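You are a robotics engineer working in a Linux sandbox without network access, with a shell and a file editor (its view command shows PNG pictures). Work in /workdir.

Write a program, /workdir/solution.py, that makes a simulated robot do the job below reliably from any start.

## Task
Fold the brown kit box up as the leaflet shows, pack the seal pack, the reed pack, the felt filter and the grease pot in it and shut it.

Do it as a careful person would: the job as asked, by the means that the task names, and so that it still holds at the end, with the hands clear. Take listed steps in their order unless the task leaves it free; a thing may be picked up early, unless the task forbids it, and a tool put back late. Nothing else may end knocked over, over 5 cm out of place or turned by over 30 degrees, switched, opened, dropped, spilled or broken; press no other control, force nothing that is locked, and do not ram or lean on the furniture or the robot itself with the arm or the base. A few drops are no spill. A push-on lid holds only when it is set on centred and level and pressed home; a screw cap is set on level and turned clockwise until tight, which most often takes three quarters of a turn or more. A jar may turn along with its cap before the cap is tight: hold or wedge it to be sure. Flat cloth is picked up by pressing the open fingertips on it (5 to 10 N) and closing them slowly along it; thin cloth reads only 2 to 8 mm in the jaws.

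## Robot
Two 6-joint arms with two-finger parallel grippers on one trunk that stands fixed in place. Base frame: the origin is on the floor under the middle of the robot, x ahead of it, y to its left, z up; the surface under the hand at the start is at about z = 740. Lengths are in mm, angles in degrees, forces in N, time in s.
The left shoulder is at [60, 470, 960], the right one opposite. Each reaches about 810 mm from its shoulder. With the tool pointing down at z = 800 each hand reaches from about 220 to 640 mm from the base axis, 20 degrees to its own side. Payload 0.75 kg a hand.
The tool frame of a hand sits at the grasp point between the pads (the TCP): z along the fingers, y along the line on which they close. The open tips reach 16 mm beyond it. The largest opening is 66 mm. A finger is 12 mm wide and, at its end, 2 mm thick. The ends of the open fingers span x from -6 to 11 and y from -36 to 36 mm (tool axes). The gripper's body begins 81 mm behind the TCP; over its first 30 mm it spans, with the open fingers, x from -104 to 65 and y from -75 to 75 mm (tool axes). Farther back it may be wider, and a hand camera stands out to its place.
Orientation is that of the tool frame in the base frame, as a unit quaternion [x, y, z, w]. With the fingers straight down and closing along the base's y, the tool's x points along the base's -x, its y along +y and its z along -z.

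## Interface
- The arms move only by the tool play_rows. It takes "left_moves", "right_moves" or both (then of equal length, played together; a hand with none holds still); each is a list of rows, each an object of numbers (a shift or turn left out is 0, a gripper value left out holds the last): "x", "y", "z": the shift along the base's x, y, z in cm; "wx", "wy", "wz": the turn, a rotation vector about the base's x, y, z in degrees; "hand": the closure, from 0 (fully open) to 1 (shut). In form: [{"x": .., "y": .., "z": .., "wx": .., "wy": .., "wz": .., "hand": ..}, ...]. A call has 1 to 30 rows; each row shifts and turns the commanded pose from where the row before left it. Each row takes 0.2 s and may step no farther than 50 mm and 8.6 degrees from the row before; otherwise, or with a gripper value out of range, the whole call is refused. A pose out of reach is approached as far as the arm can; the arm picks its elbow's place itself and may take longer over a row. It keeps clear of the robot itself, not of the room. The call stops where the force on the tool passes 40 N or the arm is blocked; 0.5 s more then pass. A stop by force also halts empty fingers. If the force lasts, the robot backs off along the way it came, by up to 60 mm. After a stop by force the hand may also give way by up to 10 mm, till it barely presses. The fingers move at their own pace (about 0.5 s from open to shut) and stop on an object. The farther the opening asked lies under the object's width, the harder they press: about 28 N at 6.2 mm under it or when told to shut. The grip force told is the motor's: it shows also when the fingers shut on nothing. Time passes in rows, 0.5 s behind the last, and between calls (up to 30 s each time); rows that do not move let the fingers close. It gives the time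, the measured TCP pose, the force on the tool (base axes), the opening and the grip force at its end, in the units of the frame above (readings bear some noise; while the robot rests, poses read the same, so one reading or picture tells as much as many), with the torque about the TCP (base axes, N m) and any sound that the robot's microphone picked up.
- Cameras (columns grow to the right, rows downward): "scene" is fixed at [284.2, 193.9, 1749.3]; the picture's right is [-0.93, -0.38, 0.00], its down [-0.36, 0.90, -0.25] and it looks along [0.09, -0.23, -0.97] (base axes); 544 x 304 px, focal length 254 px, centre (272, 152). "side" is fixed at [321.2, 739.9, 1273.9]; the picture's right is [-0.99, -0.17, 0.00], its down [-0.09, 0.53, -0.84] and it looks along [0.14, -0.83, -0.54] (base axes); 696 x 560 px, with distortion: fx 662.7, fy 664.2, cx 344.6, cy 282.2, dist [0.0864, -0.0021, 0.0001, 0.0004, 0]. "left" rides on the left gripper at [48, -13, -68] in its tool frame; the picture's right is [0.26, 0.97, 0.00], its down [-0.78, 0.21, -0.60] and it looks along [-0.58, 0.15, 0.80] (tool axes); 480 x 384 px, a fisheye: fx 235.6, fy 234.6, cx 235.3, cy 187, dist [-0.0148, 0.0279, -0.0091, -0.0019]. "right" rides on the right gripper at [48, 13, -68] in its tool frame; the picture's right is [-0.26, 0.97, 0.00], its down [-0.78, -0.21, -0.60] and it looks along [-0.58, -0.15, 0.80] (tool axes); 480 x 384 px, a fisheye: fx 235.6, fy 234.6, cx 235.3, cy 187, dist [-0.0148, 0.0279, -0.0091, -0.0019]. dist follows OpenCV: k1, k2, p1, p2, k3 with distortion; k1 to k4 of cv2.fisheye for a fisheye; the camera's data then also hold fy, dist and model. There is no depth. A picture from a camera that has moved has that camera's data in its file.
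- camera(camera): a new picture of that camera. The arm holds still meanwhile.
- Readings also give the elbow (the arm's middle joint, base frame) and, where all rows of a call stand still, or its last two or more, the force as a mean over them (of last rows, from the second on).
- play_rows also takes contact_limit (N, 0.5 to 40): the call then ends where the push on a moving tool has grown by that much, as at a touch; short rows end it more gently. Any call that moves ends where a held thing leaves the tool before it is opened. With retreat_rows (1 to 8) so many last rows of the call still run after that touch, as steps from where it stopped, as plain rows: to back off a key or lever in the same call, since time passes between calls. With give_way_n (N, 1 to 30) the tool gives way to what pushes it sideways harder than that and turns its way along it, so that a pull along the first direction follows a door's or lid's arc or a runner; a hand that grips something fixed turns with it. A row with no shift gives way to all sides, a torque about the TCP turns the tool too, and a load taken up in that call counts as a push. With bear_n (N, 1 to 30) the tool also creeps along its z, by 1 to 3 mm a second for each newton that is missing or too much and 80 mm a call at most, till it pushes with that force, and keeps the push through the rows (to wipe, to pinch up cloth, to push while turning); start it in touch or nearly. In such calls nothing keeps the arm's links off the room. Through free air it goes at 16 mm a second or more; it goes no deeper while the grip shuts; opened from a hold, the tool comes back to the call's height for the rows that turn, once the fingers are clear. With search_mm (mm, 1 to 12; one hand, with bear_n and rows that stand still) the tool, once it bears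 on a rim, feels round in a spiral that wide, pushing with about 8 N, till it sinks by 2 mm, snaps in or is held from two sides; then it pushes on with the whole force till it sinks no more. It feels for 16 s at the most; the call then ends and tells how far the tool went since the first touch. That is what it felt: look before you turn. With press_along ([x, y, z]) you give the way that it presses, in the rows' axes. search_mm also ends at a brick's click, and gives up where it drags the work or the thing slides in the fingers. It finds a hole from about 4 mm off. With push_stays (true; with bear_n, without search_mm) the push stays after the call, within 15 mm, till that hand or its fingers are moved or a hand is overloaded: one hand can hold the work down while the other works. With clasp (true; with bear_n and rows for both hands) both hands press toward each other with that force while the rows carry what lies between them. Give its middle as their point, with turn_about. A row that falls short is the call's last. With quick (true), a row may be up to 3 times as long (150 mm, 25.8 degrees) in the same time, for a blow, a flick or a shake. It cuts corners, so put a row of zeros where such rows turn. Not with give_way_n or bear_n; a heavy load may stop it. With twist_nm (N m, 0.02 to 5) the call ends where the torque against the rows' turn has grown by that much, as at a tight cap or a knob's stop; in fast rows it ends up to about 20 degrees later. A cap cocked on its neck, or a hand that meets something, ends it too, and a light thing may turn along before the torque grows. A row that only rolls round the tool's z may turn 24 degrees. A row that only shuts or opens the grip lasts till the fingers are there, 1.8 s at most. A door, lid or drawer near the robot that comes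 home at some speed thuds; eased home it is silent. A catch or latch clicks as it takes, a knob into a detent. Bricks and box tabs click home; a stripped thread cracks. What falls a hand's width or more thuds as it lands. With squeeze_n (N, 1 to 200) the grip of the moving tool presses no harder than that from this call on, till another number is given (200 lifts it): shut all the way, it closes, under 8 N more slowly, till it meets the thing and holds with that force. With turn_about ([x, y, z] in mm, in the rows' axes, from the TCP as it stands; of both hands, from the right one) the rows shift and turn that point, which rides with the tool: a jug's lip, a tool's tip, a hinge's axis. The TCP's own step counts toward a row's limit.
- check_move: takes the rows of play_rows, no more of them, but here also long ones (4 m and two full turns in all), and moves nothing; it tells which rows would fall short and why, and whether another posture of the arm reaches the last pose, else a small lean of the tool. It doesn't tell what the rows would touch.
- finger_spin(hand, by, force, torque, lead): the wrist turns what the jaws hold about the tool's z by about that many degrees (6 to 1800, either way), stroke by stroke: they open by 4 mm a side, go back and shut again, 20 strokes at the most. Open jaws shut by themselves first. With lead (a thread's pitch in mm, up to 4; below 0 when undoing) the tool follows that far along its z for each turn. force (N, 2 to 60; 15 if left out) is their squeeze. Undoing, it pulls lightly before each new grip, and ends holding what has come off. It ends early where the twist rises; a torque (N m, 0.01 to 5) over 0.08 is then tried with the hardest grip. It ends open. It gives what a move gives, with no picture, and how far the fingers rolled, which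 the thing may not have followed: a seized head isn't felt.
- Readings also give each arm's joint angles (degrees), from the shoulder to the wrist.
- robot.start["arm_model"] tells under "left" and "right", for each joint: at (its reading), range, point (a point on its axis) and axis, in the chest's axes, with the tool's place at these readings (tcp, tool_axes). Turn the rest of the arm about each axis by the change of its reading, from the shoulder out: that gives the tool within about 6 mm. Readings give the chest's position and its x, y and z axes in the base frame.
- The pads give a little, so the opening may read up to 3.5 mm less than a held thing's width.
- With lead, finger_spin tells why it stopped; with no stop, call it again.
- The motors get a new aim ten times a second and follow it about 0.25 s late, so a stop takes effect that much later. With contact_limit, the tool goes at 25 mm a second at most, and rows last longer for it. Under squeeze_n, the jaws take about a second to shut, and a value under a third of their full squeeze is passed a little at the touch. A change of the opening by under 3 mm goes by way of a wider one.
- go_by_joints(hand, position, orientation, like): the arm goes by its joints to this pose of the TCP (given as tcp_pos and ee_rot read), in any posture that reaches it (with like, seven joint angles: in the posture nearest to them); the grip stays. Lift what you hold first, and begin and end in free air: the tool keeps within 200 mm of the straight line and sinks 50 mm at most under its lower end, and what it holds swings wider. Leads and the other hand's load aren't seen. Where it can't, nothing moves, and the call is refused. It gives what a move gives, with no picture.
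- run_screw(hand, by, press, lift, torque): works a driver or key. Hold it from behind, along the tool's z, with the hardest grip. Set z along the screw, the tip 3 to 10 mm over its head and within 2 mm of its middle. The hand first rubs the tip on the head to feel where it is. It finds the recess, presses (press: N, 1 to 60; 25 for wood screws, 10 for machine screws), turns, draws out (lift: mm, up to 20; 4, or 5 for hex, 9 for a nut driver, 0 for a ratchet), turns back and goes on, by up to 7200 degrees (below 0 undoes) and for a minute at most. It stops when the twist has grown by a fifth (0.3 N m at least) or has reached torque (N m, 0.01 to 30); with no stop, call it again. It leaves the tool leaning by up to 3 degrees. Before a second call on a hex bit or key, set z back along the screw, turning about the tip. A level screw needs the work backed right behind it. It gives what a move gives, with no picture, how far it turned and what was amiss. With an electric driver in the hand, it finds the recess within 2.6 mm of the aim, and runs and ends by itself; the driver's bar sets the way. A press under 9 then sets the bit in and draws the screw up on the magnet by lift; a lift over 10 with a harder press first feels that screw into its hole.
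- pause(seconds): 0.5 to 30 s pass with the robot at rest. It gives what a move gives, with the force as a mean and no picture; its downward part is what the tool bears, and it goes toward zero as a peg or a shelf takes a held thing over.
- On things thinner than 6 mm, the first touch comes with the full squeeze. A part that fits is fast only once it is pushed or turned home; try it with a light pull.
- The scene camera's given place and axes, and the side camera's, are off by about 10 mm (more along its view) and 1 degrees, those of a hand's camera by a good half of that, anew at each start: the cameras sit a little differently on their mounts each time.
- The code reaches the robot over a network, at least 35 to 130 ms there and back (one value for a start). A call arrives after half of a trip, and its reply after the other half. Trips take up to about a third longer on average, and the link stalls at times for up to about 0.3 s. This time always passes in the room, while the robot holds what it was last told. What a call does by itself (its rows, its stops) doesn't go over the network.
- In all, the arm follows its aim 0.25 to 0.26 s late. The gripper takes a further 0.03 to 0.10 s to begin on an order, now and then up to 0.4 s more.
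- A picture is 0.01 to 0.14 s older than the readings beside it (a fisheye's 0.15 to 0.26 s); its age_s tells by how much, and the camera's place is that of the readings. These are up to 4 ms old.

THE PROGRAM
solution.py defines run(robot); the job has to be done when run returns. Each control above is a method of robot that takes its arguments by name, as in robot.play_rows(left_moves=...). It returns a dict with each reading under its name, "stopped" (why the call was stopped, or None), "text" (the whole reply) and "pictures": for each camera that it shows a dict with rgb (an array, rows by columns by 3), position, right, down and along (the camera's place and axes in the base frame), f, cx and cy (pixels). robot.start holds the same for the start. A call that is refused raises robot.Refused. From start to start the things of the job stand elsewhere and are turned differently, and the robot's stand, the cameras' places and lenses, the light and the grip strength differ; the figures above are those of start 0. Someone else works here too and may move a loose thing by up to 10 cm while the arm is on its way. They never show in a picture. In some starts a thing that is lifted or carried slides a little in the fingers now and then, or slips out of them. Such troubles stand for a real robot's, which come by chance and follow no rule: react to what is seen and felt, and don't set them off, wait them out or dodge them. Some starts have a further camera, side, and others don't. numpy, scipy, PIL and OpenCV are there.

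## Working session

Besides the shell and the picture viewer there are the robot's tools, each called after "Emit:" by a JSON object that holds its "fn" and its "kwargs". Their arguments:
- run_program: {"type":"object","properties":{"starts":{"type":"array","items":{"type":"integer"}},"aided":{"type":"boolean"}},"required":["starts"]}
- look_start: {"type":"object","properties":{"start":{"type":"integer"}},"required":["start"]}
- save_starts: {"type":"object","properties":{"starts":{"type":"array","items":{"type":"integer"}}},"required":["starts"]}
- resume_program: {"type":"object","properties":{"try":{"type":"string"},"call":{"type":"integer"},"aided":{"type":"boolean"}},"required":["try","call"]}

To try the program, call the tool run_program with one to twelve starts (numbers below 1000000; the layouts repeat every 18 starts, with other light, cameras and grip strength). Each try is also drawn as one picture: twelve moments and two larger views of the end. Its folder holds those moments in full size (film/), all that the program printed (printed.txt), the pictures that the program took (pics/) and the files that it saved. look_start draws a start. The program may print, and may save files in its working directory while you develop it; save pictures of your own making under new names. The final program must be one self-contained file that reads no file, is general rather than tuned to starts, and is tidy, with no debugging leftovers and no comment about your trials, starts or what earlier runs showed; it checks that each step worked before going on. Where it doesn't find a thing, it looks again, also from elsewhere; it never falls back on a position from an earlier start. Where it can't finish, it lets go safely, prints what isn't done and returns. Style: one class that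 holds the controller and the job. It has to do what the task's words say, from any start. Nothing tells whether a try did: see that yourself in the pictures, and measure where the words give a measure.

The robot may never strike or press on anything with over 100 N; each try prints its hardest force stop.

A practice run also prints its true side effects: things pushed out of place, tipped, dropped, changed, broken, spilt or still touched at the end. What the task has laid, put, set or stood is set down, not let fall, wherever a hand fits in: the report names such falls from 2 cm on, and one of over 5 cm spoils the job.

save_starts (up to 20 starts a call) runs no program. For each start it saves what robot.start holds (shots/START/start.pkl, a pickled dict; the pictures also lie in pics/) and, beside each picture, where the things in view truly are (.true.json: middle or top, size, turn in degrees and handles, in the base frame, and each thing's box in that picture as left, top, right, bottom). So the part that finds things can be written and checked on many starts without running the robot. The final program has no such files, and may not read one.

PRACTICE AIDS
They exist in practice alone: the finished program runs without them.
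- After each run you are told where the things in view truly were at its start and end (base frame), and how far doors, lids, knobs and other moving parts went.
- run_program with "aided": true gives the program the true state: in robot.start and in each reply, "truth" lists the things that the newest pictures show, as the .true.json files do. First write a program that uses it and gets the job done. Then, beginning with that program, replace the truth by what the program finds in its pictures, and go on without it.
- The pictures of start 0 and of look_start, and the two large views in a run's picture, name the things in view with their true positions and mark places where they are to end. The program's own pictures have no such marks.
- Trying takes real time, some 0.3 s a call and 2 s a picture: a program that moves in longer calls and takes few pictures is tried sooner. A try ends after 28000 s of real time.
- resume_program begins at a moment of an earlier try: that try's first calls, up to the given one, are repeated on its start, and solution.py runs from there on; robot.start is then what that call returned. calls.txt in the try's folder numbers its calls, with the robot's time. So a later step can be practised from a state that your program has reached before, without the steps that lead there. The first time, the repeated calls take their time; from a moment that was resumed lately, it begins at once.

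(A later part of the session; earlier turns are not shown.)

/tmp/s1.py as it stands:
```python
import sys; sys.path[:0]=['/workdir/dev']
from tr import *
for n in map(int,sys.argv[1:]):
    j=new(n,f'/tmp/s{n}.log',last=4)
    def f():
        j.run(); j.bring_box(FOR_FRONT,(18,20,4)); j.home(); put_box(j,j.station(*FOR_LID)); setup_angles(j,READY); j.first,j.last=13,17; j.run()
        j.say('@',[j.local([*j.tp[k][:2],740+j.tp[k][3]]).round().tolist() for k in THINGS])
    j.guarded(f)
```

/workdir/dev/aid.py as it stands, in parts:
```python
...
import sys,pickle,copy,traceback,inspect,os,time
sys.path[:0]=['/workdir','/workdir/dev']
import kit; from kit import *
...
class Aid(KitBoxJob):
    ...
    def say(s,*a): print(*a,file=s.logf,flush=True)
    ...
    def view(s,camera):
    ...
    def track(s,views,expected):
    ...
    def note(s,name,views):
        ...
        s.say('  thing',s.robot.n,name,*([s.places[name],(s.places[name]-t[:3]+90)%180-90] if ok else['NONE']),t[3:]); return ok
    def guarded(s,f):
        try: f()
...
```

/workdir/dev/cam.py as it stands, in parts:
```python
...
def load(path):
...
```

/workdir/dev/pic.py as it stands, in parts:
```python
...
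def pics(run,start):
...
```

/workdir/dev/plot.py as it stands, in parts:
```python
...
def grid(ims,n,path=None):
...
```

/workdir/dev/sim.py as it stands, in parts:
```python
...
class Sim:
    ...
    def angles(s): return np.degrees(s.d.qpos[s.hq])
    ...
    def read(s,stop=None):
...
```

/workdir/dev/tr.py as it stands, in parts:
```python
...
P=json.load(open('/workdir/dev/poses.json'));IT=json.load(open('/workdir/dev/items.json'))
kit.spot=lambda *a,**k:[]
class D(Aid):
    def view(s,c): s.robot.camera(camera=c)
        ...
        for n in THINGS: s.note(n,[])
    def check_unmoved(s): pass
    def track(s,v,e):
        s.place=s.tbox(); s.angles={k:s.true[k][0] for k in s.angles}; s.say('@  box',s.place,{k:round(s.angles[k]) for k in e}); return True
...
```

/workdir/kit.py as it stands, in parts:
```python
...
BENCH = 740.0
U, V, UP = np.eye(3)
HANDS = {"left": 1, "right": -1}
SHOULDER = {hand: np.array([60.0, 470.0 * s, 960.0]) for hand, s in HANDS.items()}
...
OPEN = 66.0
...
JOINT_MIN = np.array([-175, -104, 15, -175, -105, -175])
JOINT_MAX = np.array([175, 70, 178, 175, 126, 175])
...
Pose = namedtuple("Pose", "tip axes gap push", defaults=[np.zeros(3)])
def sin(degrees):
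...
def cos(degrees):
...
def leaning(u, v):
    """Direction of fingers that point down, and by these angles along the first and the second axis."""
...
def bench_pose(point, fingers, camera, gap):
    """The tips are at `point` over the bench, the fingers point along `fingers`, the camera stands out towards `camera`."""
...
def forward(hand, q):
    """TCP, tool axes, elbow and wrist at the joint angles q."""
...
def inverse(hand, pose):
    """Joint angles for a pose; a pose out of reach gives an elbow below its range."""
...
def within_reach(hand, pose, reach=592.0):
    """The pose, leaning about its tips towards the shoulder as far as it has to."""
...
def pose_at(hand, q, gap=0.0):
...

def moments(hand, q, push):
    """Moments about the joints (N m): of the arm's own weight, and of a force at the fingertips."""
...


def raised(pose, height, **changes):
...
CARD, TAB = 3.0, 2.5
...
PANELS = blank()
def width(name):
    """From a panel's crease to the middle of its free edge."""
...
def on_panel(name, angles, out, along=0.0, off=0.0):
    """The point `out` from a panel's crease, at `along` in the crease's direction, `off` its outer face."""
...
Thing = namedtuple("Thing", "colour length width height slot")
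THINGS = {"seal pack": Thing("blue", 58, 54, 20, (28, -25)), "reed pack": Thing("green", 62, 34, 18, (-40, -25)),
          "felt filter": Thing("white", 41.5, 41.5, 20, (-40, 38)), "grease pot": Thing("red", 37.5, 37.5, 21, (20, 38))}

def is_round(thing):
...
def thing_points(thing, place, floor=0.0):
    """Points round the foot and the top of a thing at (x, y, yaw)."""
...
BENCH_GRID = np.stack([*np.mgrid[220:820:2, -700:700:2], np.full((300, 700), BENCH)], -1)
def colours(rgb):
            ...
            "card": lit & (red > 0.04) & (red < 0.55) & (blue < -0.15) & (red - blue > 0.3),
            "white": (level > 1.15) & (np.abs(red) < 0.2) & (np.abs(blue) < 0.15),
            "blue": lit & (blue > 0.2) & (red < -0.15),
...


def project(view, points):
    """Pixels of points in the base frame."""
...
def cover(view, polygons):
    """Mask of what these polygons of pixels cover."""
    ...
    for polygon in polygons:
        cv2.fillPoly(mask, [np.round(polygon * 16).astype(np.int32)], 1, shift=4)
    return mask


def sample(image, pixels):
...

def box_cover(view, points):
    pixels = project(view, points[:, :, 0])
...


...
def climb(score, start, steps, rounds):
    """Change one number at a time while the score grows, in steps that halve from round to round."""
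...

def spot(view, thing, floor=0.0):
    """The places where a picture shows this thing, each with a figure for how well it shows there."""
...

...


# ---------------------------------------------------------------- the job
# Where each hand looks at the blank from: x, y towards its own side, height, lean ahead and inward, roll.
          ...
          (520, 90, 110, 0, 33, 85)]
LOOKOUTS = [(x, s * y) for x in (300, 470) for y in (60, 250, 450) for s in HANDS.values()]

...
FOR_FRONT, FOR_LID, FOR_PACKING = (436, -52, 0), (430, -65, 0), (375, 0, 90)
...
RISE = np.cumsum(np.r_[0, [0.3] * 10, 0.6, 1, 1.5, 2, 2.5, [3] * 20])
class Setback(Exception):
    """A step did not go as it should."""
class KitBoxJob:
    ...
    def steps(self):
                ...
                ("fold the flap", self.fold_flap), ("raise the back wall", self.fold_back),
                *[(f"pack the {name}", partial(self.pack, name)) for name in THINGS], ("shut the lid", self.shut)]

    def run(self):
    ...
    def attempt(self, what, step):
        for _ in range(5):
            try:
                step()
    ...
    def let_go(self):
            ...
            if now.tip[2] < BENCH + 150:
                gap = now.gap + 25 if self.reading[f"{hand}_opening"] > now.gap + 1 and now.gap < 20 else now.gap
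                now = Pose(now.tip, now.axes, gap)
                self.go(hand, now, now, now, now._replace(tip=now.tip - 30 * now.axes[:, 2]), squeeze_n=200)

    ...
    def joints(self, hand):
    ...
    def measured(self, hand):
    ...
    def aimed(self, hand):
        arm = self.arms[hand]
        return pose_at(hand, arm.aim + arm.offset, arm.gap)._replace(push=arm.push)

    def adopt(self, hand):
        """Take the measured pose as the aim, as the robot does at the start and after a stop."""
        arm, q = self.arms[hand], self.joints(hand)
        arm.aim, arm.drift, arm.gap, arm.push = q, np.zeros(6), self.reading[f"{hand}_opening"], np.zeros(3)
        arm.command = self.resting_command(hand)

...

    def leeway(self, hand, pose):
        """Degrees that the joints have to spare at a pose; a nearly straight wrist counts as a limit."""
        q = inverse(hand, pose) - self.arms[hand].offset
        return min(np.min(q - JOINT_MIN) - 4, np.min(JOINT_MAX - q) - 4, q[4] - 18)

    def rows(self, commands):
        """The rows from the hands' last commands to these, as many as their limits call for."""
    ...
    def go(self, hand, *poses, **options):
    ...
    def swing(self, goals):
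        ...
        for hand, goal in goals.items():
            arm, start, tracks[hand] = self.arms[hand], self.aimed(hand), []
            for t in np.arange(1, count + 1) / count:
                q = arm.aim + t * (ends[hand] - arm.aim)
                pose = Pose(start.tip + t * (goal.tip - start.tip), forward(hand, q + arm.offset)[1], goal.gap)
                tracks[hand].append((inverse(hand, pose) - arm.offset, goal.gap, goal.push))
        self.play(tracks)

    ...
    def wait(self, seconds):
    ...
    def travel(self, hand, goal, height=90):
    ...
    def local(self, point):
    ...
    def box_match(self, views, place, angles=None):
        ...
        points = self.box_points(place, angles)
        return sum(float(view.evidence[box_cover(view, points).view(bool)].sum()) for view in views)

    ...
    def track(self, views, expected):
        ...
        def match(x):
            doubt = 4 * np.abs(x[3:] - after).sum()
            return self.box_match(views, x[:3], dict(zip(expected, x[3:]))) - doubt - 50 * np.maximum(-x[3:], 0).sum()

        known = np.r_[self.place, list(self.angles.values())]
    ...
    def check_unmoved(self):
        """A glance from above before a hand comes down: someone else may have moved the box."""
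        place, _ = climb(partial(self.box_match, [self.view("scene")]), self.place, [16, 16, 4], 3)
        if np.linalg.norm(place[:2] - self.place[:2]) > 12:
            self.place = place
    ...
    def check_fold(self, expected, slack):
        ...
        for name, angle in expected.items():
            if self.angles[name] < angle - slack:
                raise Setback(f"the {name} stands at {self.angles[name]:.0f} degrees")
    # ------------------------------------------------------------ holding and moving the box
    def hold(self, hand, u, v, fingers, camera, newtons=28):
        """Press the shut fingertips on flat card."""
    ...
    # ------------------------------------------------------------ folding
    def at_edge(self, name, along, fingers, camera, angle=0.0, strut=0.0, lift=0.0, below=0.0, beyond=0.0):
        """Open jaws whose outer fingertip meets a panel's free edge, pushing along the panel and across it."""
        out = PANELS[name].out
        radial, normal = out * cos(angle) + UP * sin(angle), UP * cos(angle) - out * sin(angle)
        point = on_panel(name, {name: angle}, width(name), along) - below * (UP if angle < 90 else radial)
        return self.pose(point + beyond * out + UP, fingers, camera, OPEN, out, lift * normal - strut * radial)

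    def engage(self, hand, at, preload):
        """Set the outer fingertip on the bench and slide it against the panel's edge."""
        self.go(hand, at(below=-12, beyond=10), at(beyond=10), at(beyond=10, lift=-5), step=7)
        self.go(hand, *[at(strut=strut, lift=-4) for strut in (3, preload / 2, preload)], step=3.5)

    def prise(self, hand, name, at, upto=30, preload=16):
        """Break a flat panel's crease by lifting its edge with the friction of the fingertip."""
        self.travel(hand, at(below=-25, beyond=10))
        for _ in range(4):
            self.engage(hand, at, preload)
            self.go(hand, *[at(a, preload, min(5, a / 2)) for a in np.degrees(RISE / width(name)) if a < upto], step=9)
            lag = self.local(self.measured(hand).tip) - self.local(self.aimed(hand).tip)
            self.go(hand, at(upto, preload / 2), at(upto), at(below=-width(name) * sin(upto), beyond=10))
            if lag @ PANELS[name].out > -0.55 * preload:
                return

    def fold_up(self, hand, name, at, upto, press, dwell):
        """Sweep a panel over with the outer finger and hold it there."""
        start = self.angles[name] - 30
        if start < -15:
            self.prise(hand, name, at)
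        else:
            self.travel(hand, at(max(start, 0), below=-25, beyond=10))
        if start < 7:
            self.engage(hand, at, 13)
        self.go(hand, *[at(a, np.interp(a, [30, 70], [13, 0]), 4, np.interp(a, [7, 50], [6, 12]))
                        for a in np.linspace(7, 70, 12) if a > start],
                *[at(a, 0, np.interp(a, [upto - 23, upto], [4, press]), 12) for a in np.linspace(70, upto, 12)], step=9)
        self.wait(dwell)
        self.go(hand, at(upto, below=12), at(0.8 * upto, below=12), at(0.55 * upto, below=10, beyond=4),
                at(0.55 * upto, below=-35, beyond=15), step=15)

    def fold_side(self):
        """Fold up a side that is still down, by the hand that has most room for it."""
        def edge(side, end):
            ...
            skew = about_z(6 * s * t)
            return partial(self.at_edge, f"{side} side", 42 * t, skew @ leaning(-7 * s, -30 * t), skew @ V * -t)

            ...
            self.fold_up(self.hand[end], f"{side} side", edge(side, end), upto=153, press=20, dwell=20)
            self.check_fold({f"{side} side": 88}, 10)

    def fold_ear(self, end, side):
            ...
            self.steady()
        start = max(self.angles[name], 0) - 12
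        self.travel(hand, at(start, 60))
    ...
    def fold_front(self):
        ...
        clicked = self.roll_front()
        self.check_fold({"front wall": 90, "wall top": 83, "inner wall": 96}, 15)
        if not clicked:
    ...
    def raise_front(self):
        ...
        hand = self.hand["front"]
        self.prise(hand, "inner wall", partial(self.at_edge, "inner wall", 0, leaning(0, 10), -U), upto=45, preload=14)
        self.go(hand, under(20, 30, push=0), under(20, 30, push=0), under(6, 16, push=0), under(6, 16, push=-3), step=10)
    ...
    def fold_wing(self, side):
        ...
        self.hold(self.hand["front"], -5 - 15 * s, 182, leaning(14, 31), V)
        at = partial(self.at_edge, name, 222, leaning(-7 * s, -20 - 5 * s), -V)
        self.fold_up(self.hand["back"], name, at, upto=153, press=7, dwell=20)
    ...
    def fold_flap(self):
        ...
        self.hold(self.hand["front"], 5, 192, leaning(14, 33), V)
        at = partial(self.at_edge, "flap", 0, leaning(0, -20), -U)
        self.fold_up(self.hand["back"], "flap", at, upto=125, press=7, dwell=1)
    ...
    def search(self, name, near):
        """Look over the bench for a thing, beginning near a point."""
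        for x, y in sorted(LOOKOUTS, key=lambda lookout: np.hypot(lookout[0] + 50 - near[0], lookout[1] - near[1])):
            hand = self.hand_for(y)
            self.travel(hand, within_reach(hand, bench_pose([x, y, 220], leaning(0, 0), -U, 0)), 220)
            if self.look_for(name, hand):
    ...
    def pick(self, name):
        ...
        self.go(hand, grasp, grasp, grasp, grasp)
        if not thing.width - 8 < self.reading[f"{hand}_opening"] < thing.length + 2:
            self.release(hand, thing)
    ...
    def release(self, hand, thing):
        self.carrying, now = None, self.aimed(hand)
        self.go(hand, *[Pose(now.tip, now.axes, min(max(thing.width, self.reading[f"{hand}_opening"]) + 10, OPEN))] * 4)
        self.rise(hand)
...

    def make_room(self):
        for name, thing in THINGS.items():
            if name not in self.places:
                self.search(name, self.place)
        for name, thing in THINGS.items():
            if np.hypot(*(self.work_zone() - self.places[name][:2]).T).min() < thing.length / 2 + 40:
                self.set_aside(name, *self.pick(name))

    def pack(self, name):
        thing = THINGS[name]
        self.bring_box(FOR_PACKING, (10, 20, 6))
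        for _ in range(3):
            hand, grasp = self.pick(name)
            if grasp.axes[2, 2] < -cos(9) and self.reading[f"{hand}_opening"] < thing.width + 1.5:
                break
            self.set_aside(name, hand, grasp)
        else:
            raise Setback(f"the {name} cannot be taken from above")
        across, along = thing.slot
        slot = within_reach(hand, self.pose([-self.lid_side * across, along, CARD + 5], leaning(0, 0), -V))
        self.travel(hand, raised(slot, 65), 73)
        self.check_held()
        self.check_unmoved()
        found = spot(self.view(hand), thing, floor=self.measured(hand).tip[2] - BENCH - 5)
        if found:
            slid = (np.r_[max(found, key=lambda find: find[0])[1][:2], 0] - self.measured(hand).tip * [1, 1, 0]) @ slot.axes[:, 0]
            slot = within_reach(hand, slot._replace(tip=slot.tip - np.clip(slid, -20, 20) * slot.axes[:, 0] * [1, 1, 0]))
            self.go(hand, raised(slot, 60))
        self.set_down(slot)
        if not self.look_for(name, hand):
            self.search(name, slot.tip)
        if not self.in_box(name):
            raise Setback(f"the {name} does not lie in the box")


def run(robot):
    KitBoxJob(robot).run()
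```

View /workdir/tmp/a.png

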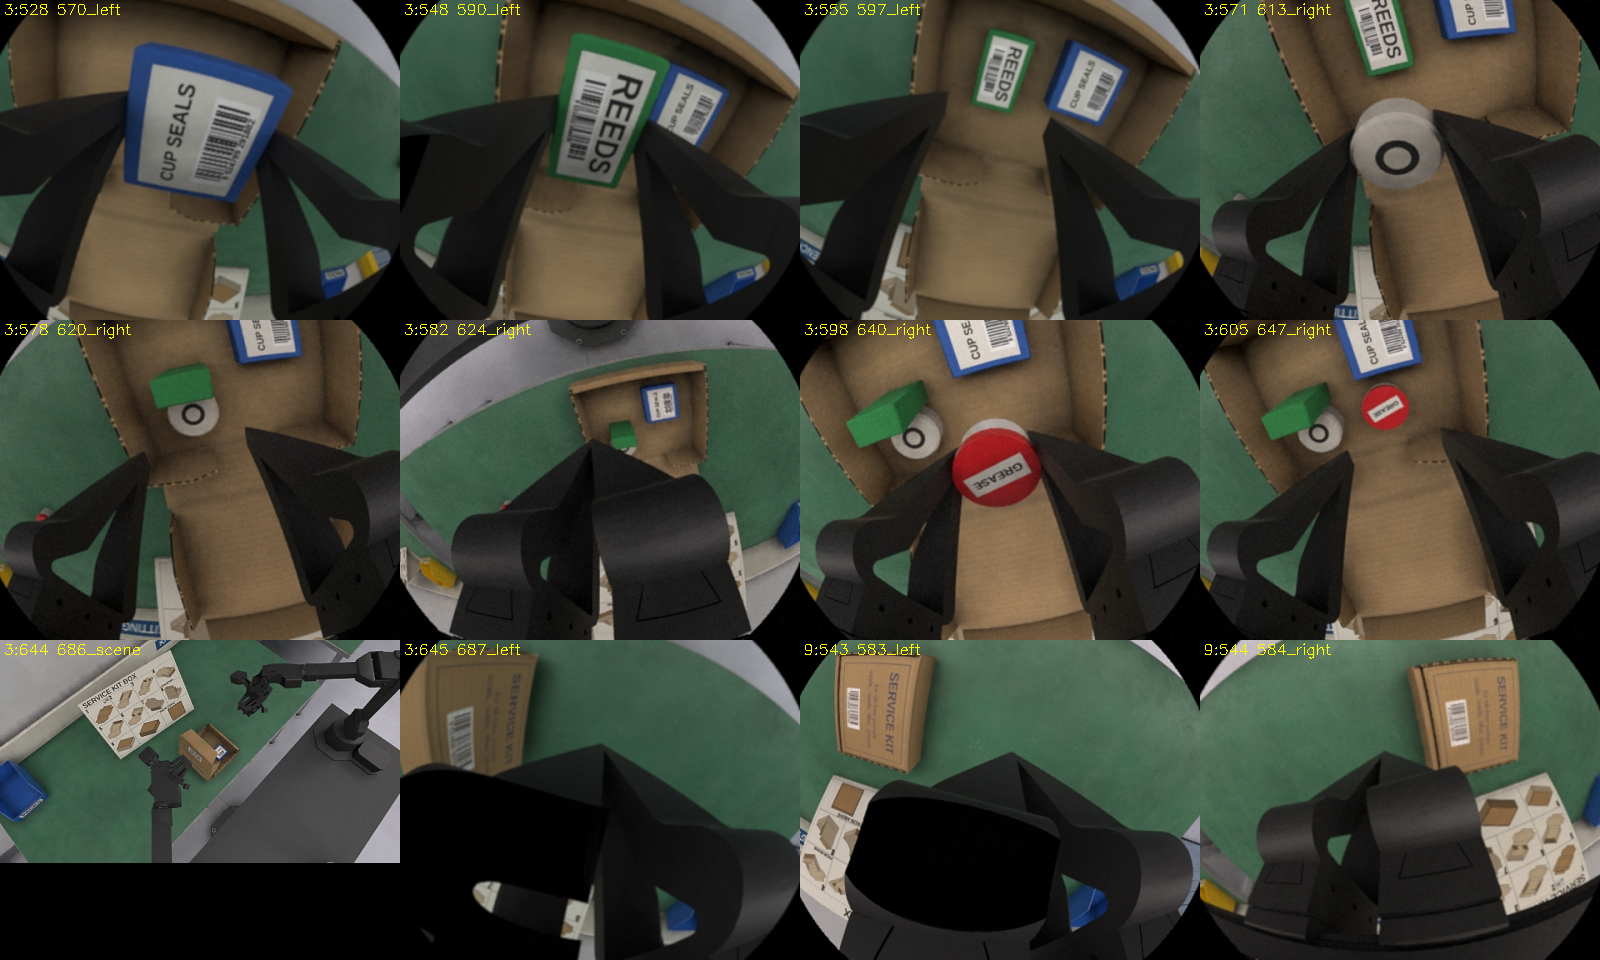

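```bash
cd /workdir && grep -E '^#5(4[2-9]|5[0-4]|6[6-9]|7[0-7]) ' runs/051_start3/log.txt | sed 's/  */ /g; s/\. / /g'; cat > dev/rp.py <<'E'
"""Replay of recorded views."""
import sys,json,glob; sys.path[:0]=['/workdir','/workdir/dev']
from aid import *; from pic import pics; from plot import grid
def job(state):
    j=KitBoxJob.__new__(KitBoxJob); j.__dict__.update(copy.deepcopy(state)); return j
def at_call(run,start,n):
    S=pickle.load(open(f'/workdir/runs/{run}_start{start}/snaps.pkl','rb'));j=job(S[max(k for k in S if k<n)]);f=pics(run,start)[n];c=f.split('_')[-1][:-4]
    L=json.load(open(f[:-3]+'json'));L['rgb']=cv2.imread(f)[...,::-1].copy();return j,j.seen(c,L,j.joints(c) if c in HANDS else None)
def records(pattern,kind):
    for f in sorted(glob.glob(f'/workdir/runs/{pattern}/data.pkl')):
        for k,st,Vs,*a in pickle.load(open(f,'rb')):
            if k==kind:
                j=job(st);yield f.split('/')[-2].replace('_start',':')+f':{Vs[-1][0]}',j,lambda:[j.seen(c,{**L,'rgb':cv2.imdecode(L['rgb'],1)},q) for n,c,L,q in Vs],a
COL={'bench':(60,90,60),'card':(90,140,190),'white':(255,255,255),'blue':(255,0,0),'green':(0,255,0),'red':(0,0,255)}
def lab(v):
    im=np.zeros_like(v.lens['rgb'])
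    for k,c in COL.items(): im[getattr(v,k)]=c
    return im
E
cat > /tmp/r1.py <<'E'
import sys; sys.path[:0]=['/workdir/dev']
from rp import *
ims=[]
for s in (3,9,12):
  L=open(f'runs/051_start{s}/log.txt').read();N=[int(n) for n in re.findall(r'jump (\d+) check_unmoved',L)]
  for n,name in zip(N,THINGS):
    j,v=at_call('051',s,n+1);h=v.camera;fl=j.measured(h).tip[2]-BENCH-5;F=spot(v,THINGS[name],fl);im=lab(v)
    print(s,name,round(fl),[(round(a),p-[*j.measured(h).tip[:2],0]) for a,p in F])
    for _,p in F: cv2.polylines(im,[cv2.convexHull(project(v,thing_points(THINGS[name],p,fl)).astype(np.int32))],True,(255,0,255),2)
    ims.append(cv2.resize(im,(320,256)))
grid(ims[:8],4,'tmp/a.png')
E
python3 /tmp/r1.py
```

```text
#542 pick:1106 B [-374 -46 5.] e [-2 0.9 -0.5] f [1 3 5.] g63.8
#543 pick:1108 B [-374 -46 4.] e [-2.6 0.7 -1 ] f [-1 -3 7.] g32.3
#544 rise:581 B [-374 -46 71.] e [-2.9 1.3 -2.4] f [-1 -2 -7.] g32.3
#546 travel:588 B [ 38 -24 73.] e [-1.9 1.5 -0.5] f [-19 -10 0.] g32.3
#549 pack:1197 B [ 40 -12 68.] e [-0.4 -0.5 -0.3] f [-19 -11 0.] g32.3
#550 set_down:1123 B [ 39 -11 17.] e [-1.5 0.4 -1.2] f [3 1 3.] g32.3
#551 set_down:1124 B [ 39 -11 10.] e [-1.1 0.6 2.2] f [15 8 13.] g32.3
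#552 release:1129 B [ 36 -12 4.] e [-3.7 -1 -4 ] f [-18 -11 4.] g44.2
#553 rise:581 B [38 -9 90.] e [-2.5 1.8 -0.3] f [-2 -1 -6.] g44.2
#566 pick:1106 F [335 -35 3.] e [ 0.9 -2.6 -1.6] f [0 3 4.] g65.8
#567 pick:1108 F [336 -36 2.] e [ 1.2 -3.2 -2.7] f [-0 -1 3.] g39.8
#568 rise:581 F [334 -34 71.] e [-0.1 -1.8 -1.9] f [ 0 -1 -6.] g39.8
#569 travel:588 F [42 37 72.] e [ 1.6 -1.4 -0.9] f [ 14 -10 0.] g39.8
#572 pack:1197 F [42 32 65.] e [ 1.7 -1.1 -2.9] f [-14 12 -2.] g39.8
#573 set_down:1123 F [41 34 23.] e [1.1 0.8 4.9] f [-1 3 9.] g39.8
#574 set_down:1124 F [42 34 6.] e [ 2.2 0.3 -1.5] f [ 0 -0 1.] g39.8
#575 release:1129 F [41 32 4.] e [ 1.3 -1.6 -3.9] f [ 2 -1 4.] g51.7
#576 rise:581 F [40 32 89.] e [ 0.2 -1.9 -0.9] f [ 0 -0 -5.] g51.9
3 seal pack 68 [(4971, array([2.4, 0.3, 0. ]))]
3 reed pack 68 [(92, array([-13.8,  14.2,  87. ]))]
3 felt filter 67 [(538, array([  4.6,   0.1, -23. ]))]
3 grease pot 67 [(1016, array([ 3.3,  0.3, 24. ]))]
9 seal pack 65 [(2333, array([-0.6,  0.4,  1. ]))]
9 reed pack 66 [(323, array([0.8, 0.6, 1. ]))]
9 felt filter 69 [(311, array([ 2.3,  0.6, 32. ]))]
9 grease pot 66 [(621, array([ 2.8, -0.2, 30. ]))]
12 seal pack 67 [(4537, array([-0.8,  0.9,  0. ]))]
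12 reed pack 67 [(290, array([0.8, 1. , 0. ]))]
12 felt filter 67 [(1276, array([-0.5, -0.6, 12. ]))]
12 grease pot 68 [(1663, array([-0.1, -0.2, 12. ]))]
```

View /workdir/tmp/a.png

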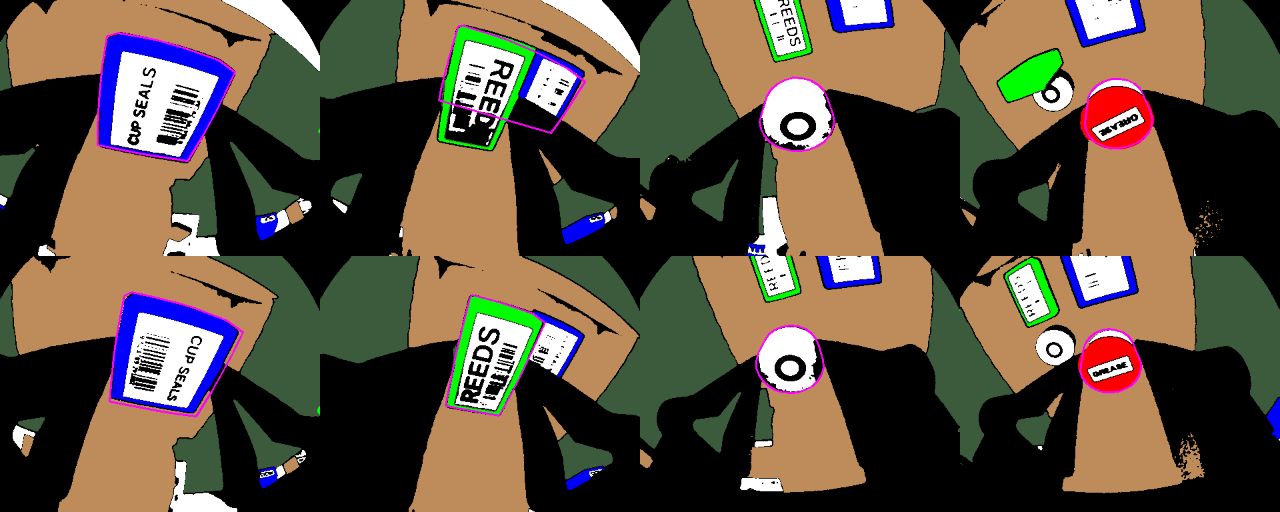

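```bash
cd /workdir && cp kit.py tmp/ctx6/kit1.py && cat > dev/ed.py <<'E'
class Ed:
    def __init__(s,f='/workdir/kit.py'): s.f=f; s.t=open(f).read()
    def r(s,a,b,n=1):
        assert s.t.count(a)==n,(s.t.count(a),a); s.t=s.t.replace(a,b)
    def span(s,a,b,new):
        assert s.t.count(a)==1,(s.t.count(a),a); i=s.t.index(a); j=s.t.index(b,i+1); s.t=s.t[:i]+new+s.t[j:]
    def save(s): open(s.f,'w').write(s.t)
E
python3 - <<'E'
import sys; sys.path[:0]=['dev']
from ed import Ed
e=Ed()
e.span('def spot(view','# ---------------------------------------------------------------- the job','''def filled(view, mask):
    """The patches of a mask together with the labels and print inside them."""
    mask = cv2.morphologyEx(mask.astype(np.uint8), cv2.MORPH_CLOSE, np.ones((3, 3)))
    patches = cv2.findContours(mask, cv2.RETR_LIST, cv2.CHAIN_APPROX_SIMPLE)[0]
    return cover(view, [cv2.convexHull(patch)[:, 0] for patch in patches]) & ~(view.bench | view.card)


def thing_evidence(view, thing):
    """How much each pixel speaks for belonging to a thing: 1 for its own colour, -1 for bench and card."""
    patches = {colour: filled(view, getattr(view, colour)) for colour in ("blue", "green", "red")}
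    coloured = np.any(list(patches.values()), axis=0)
    own = patches[thing.colour] if thing.colour in patches else filled(view, view.white & ~coloured) & ~coloured
    return np.select([own, view.bench | view.card, coloured, view.white], [1, -1, -0.5, 0.4], 0)


def thing_cover(view, thing, place, floor=0.0):
    return cover(view, [cv2.convexHull(project(view, thing_points(thing, place, floor)).astype(np.float32))[:, 0]])


def spot(view, thing):
    """The places where a picture shows this thing, each with a figure for how well it shows there."""
    evidence, found = thing_evidence(view, thing), []
    plan = sample(evidence == 1, project(view, BENCH_GRID + thing.height * UP)) > 0.5
    _, _, sizes, middles = cv2.connectedComponentsWithStats(plan.astype(np.uint8))
    for column, row in middles[(sizes[:, 4] > 60) & (sizes[:, 4] < 1800)].astype(int):
        fits = [climb(lambda place: evidence[thing_cover(view, thing, place)].sum(), [*BENCH_GRID[row, column, :2], yaw],
                      [8, 8, 16], 5) for yaw in ([0] if is_round(thing) else [0, 45, 90, 135])]
        place, match = max(fits, key=lambda fit: fit[1])
        inside = thing_cover(view, thing, place)
        distance = cv2.distanceTransform((~inside).astype(np.uint8), cv2.DIST_L2, 3)
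        around = evidence[(distance > 1.5) & (distance < 2.5 + np.sqrt(inside.sum()) / 8)]
        if match > max(80, 0.6 * inside.sum()) and np.mean(around == 1) < 0.15 and np.mean(around == -1) > 0.35:
            found.append((match * (match / inside.sum() * np.mean(around == -1)) ** 4, place))
    return found


''')
e.r('''1, shift=4)
    return mask''','''1, shift=4)
    return mask.view(bool)''')
e.r('box_cover(view, points).view(bool)','box_cover(view, points)')
e.r('(level > 1.15)','(level > 1.0)')
e.r('''"green", 62, 34, 18, (-40, -25))''','''"green", 62, 34, 18, (-40, -26))''');e.r('(28, -25)','(28, -26)');e.r('(-40, 38)','(-40, 40)');e.r('(20, 38)','(20, 40)')
# engage at the felt height
e.span('    def at_edge(self','    def fold_side','''    def at_edge(self, name, along, fingers, camera, angle=0.0, strut=0.0, lift=0.0, below=0.0, beyond=0.0):
        """Open jaws whose outer fingertip meets a panel's free edge, pushing along the panel and across it.

        `fingers` lists their direction at the start and, if that is another, once the panel is upright.
        """
        out = PANELS[name].out
        radial, normal = out * cos(angle) + UP * sin(angle), UP * cos(angle) - out * sin(angle)
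        point = on_panel(name, {name: angle}, width(name), along) - below * (UP if angle < 90 else radial)
        way = fingers[0] + np.interp(angle, [30, 90], [0, 1]) * (fingers[-1] - fingers[0])
        return self.pose(point + beyond * out + UP, way, camera, OPEN, out, lift * normal - strut * radial)

    def lag(self, hand):
        return self.local(self.measured(hand).tip) - self.local(self.aimed(hand).tip)

    def engage(self, hand, at, preload):
        """Feel for the bench with the outer fingertip and slide it against the panel's edge. Gives the height felt."""
        self.go(hand, at(below=-12, beyond=8), at(beyond=8), at(beyond=8, lift=-5), step=7)
        height = np.clip(self.lag(hand)[2] - 0.5, -1, 3)
        self.go(hand, at(below=-height - 1, beyond=8),
                *[at(strut=strut, lift=-4, below=-height) for strut in (3, 3, preload / 2, preload)], step=3.5)
        return height

    def prise(self, hand, name, at, upto=30, preload=16):
        """Break a flat panel's crease by lifting its edge with the friction of the fingertip."""
        self.travel(hand, at(below=-25, beyond=8))
        for _ in range(4):
            height = self.engage(hand, at, preload)
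            self.go(hand, *[at(a, preload, min(5, a / 2), -height) for a in np.degrees(RISE / width(name)) if a < upto], step=9)
            caught = self.lag(hand) @ PANELS[name].out > -0.55 * preload
            self.go(hand, at(upto, preload / 2), at(upto), at(below=-width(name) * sin(upto), beyond=10))
            if caught:
                return
        raise Setback(f"the fingertip slips off the {name}")

    def fold_up(self, hand, name, at, upto, press, dwell):
        """Sweep a panel over with the outer finger and hold it there."""
        start = self.angles[name] - 30
        if self.angles[name] < 8:
            self.prise(hand, name, at)
        else:
            self.travel(hand, at(max(start, 0), below=-25, beyond=8))
        if start < 7:
            self.engage(hand, at, 13)
        self.go(hand, *[at(a, np.interp(a, [30, 70], [13, 0]), 4, np.interp(a, [7, 50], [6, 12]))
                        for a in np.linspace(7, 70, 12) if a > start],
                *[at(a, 0, np.interp(a, [upto - 23, upto], [4, press]), 12) for a in np.linspace(70, upto, 12)], step=9)
        self.wait(dwell)
        self.go(hand, at(upto, below=12), at(0.8 * upto, below=12), at(0.55 * upto, below=10, beyond=4),
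                at(0.55 * upto, below=-35, beyond=15), step=15)

''')
e.r('skew @ leaning(-7 * s, -30 * t), skew','[skew @ leaning(-7 * s, -30 * t)], skew')
e.r('"inner wall", 0, leaning(0, 10), -U','"inner wall", 0, [leaning(0, 10)], -U')
e.r('name, 222, leaning(-7 * s, -20 - 5 * s), -V','name, 222, [leaning(-7 * s, -18 - 7 * s), leaning(-7 * s, -20 - 5 * s)], -V')
e.r('"flap", 0, leaning(0, -20), -U','"flap", 0, [leaning(0, -9), leaning(0, -20)], -U')
e.r('newtons=28','newtons=25')
e.r('''{f"{side} side": 88}, 10)''','''{f"{side} side": 91, f"{side} front ear": -30, f"{side} back ear": -30}, 12)''')
e.r('if self.angles[name] < angle - slack:','if angle > 0 and self.angles[name] < angle - slack:')
e.r('''            doubt = 4 * np.abs(x[3:] - after).sum()
            return self.box_match(views, x[:3], dict(zip(expected, x[3:]))) - doubt - 50 * np.maximum(-x[3:], 0).sum()
''','''            doubt = 4 * np.abs(x[3:] - after) + 50 * np.maximum(np.minimum(2 * after, 0) - x[3:], 0)
            return self.box_match(views, x[:3], dict(zip(expected, x[3:]))) - doubt.sum()
''')
e.r('start = max(self.angles[name], 0) - 12','start = min(max(self.angles[name] - 12, -22), 60)')
e.r('"wall top": 83, "inner wall": 96}, 15','"wall top": 86, "inner wall": 93}, 18')
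e.r('''        for _ in range(5):
            try:''','''        for _ in range(7):
            try:''')
e.r('''                gap = now.gap + 25 if self.reading[f"{hand}_opening"] > now.gap + 1 and now.gap < 20 else now.gap
                now = Pose(now.tip, now.axes, gap)
''','''                now = Pose(now.tip, now.axes, 35 if 0.5 < self.measured(hand).gap < 25 else now.gap)
''')
e.r('''            arm, start, tracks[hand] = self.arms[hand], self.aimed(hand), []
            for t in np.arange(1, count + 1) / count:
                q = arm.aim + t * (ends[hand] - arm.aim)
                pose = Pose(start.tip + t * (goal.tip - start.tip), forward(hand, q + arm.offset)[1], goal.gap)
                tracks[hand].append((inverse(hand, pose) - arm.offset, goal.gap, goal.push))
''','''            arm = self.arms[hand]
            way = list(zip(np.linspace(self.aimed(hand).tip, goal.tip, count + 1)[1:],
                           np.linspace(arm.aim, ends[hand], count + 1)[1:] + arm.offset))
            joints = [inverse(hand, Pose(tip, forward(hand, q)[1], 0)) for tip, q in way]
            if min(spare(q - arm.offset) for q in joints) < -1:
                joints = [with_wrist_set(hand, tip, q) for tip, q in way]
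            tracks[hand] = [(q - arm.offset, goal.gap, goal.push) for q in joints]
''')
e.span('    def leeway','    def rows','''    def leeway(self, hand, pose):
        return spare(inverse(hand, pose) - self.arms[hand].offset)

''')
e.r('''def moments(hand''','''def spare(q):
    """Degrees that the joints have to spare; a nearly straight wrist counts as a limit."""
    return min(np.min(q - JOINT_MIN) - 4, np.min(JOINT_MAX - q) - 4, q[4] - 18)


def with_wrist_set(hand, tip, q):
    """Joint angles that bring the tips to a point while the wrist's joints stay as in q."""
    limits = np.minimum(JOINT_MIN + 5, q - 0.01)[:3], np.maximum(JOINT_MAX - 5, q + 0.01)[:3]
    return np.r_[least_squares(lambda arm: pose_at(hand, np.r_[arm, q[3:]]).tip - tip, q[:3], bounds=limits).x, q[3:]]


def moments(hand''')
e.r('''        place, _ = climb(partial(self.box_match, [self.view("scene")]), self.place, [16, 16, 4], 3)
        if np.linalg.norm(place[:2] - self.place[:2]) > 12:''','''        match = partial(self.box_match, [self.view("scene")])
        place, best = climb(match, self.place, [16, 16, 4], 3)
        if np.linalg.norm(place[:2] - self.place[:2]) > 12 and match(self.place) < 0.97 * best:''')
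e.r('LOOKOUTS = [(x, s * y) for x in (300, 470) for y in (60, 250, 450) for s in HANDS.values()]','# Where a hand looks for a thing from: x, y, lean ahead.\nLOOKOUTS = [(x, y, lean) for x, lean in ((310, 0), (440, 14), (560, 30)) for y in (-450, -270, -90, 90, 270, 450)]')
e.r('for x, y in sorted(LOOKOUTS','for x, y, lean in sorted(LOOKOUTS');e.r('bench_pose([x, y, 220], leaning(0, 0), -U, 0)','bench_pose([x, y, 220], leaning(lean, 0), -U, OPEN)')
e.span('    def make_room','\n\ndef run(robot)','''    def make_room(self):
        """Set aside the things that are in the way, and fetch those that lie too far out."""
        for name in THINGS:
            if name not in self.places:
                self.search(name, self.place)
        for name, thing in THINGS.items():
            place = self.places[name][:2]
            if (np.hypot(*(self.work_zone() - place).T).min() < thing.length / 2 + 40
                    or min(np.hypot(*(shoulder[:2] - place)) for shoulder in SHOULDER.values()) > 610):
                self.set_aside(name, *self.pick(name))

    def pack(self, name):
        thing = THINGS[name]
        self.bring_box(FOR_PACKING, (10, 20, 6))
        for _ in range(3):
            hand, grasp = self.pick(name)
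            if grasp.axes[2, 2] < -cos(9) and self.measured(hand).gap < thing.width + 1:
                break
            self.set_aside(name, hand, grasp)
        else:
            raise Setback(f"the {name} cannot be taken from above")
        slot = self.pose([-self.lid_side * thing.slot[0], thing.slot[1], CARD + 5], leaning(0, 0), -V)
        self.travel(hand, within_reach(hand, raised(slot, 67)), 75)
        self.check_held()
        self.check_unmoved()
        goal = within_reach(hand, slot._replace(tip=slot.tip - self.slid(hand, thing) * slot.axes[:, 0]))
        self.go(hand, raised(goal, 55))
        self.set_down(goal)
        if not self.look_for(name, hand):
            self.search(name, slot.tip)
        askew = not is_round(thing) and abs(cos(self.places[name][2] - self.place[2])) > sin(15)
        if askew or np.abs(self.places[name] - slot.tip)[:2].max() > 7:
            raise Setback(f"the {name} does not lie at its place in the box")

    def slid(self, hand, thing):
        """How far along the fingers' width the thing in the hand is off their middle."""
        view, (tip, axes) = self.view(hand), self.measured(hand)[:2]
        evidence, yaw = thing_evidence(view, thing), np.degrees(np.arctan2(axes[1, 0], axes[0, 0]))

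        def match(shift):
            x, y, z = tip + shift * axes[:, 0]
            return evidence[thing_cover(view, thing, [x, y, yaw], z - BENCH - 4)].mean()

        return max(range(-20, 21), key=match)

    def check_packing(self):
        """Look at all things together, since putting one in may have disturbed another."""
        for name in THINGS:
            if name != next(iter(THINGS)) and self.look_for(name, self.hand_for(self.aimed_lookout)):
                pass
''')
e.span('    def check_packing','\n\ndef run(robot)','''    def check_packing(self):
        """Look at all things once more, since putting one in may have disturbed another."""
        views = []
        for s in HANDS.values():
            hand = self.hand_for(s)
            above = bench_pose([self.place[0] - 10, self.place[1] + 25 * s, 140], leaning(0, 0), -U, OPEN)
            self.travel(hand, within_reach(hand, above), 140)
            self.wait(0.5)
            views.append(self.view(hand))
        for name in [name for name in THINGS if not (self.note(name, views) and self.in_box(name))]:
            self.pack(name)
''')
e.r('''for name in THINGS], ("shut the lid", self.shut)]''','''for name in THINGS],
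                ("check the packing", self.check_packing), ("shut the lid", self.shut)]''')
e.t=e.t.replace('self.reading[f"{hand}_opening"] < thing','self.measured(hand).gap < thing').replace('max(thing.width, self.reading[f"{hand}_opening"])','max(thing.width, self.measured(hand).gap)')
e.save()
e=Ed('dev/tr.py');e.r("    def check_unmoved(s): pass","    def check_unmoved(s): pass\n    def slid(s,*a): return 0");e.r("kit.spot=lambda *a,**k:[]\n","");e.save()
e=Ed('dev/aid.py');e.r("    def guarded","    def slid(s,*a): d=super().slid(*a); s.say('  slid',d); return d\n    def guarded");e.save()
E
cat > /tmp/r2.py <<'E'
import sys; sys.path[:0]=['/workdir/dev']
from rp import *
E={};ims=[]
for tag,j,views,(name,) in records(sys.argv[1],'note'):
    v=views();ok=j.note(name,v);t=j.tp.get(name)
    if not ok: print(tag,name,'NONE',t); ims+=[v[0].lens['rgb'][...,::-1],lab(v[0])]; continue
    d=(j.places[name]-t[:3]+90)%180-90
    if is_round(THINGS[name]): d[2]=0
    E.setdefault((tag.rsplit(':',1)[0],name[:4]),[]).append(d)
for k,d in E.items():
    if np.abs(d).max()>10 or np.abs(d)[:,2].max()>3: print(*k,*np.array(d))
print(sum(map(len,E.values())))
if ims: grid([cv2.resize(i,(260,208)) for i in ims[:18]],6,'/workdir/tmp/a.png')
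E
python3 /tmp/r2.py '051*'; cat > /tmp/r1.py <<'E'
import sys; sys.path[:0]=['/workdir/dev']
from rp import *
for s in (3,9,12):
  L=open(f'runs/051_start{s}/log.txt').read();N=[int(n) for n in re.findall(r'jump (\d+) check_unmoved',L)]
  for n,name in zip(N,THINGS):
    j,v=at_call('051',s,n+1);j.view=lambda h:v;print(j.slid(v.camera,THINGS[name]),end=' ')
print()
for tag,j,views,(ex,) in records('051*','track'):
    if any('side' in k for k in ex):
        s=next(iter(ex)).split()[0];ex={f'{s} side':91,f'{s} front ear':-30,f'{s} back ear':-30};j.track(views(),ex);print(tag,[f"{j.angles[k]:.0f}/{j.true.get(k,[0])[0]:.0f}" for k in ex])
E
python3 /tmp/r1.py; sed -i 's/13,17/13,18/' /tmp/s1.py; (python3 /tmp/s1.py 11 8 & python3 /tmp/s1.py 14 15; wait); for n in 11 8 14 15; do echo "== $n"; grep -E 'PRINT Tr|PRINT W|!!|CRASH|Error|^@  box.*side|^@ \[' /tmp/s$n.log | cut -c1-150 | sed 's/\.0//g' | head -8; done
```

```text
051:3:578 felt filter NONE [408. -47. 100.  13.   0.]
051:3:582 felt filter NONE [408. -47. 100.  13.   0.]
51
-2 2 -4 -3 0 -1 -2 -3 1 -2 1 0 
051:12:130 ['96/0', '-33/-36', '-39/0']
051:12:164 ['91/91', '-27/-25', '-25/-25']
051:3:198 ['93/92', '-32/-32', '-30/0']
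051:3:232 ['95/0', '-37/-37', '-40/0']
051:9:129 ['91/90', '-24/-24', '-24/-24']
051:9:163 ['95/0', '-33/-36', '-41/0']
== 11
@  box [432.6 -35.9  -4.6] {'far side': 88, 'far front ear': 0, 'far back ear': 0}
@  box [447.2 -48.6  -1. ] {'near side': 88, 'near front ear': 0, 'near back ear': 0}
@ [[-28, -28, 13], [40, -26, 12], [40, 39, 13], [-20, 40, 14]]
== 8
@  box [451.  -10.8  -5.6] {'near side': 88, 'near front ear': 0, 'near back ear': 0}
@  box [419.3 -56.2  -1.1] {'far side': 88, 'far front ear': 0, 'far back ear': 0}
@ [[-28, -26, 13], [40, -25, 12], [40, 39, 13], [-20, 39, 14]]
== 14
@  box [462.5 -44.1   0. ] {'near side': 88, 'near front ear': 0, 'near back ear': 0}
@  box [419.2 -56.2  -1.1] {'far side': 88, 'far front ear': 0, 'far back ear': 0}
@ [[-28, -26, 13], [40, -27, 12], [40, 39, 13], [-20, 39, 14]]
== 15
@  box [470.8  70.    1.9] {'near side': 88, 'near front ear': 0, 'near back ear': 0}
@  box [419.2  56.3   1.1] {'far side': 88, 'far front ear': 0, 'far back ear': 0}
@ [[28, -28, 13], [-40, -27, 12], [-40, 39, 13], [20, 39, 14]]
```

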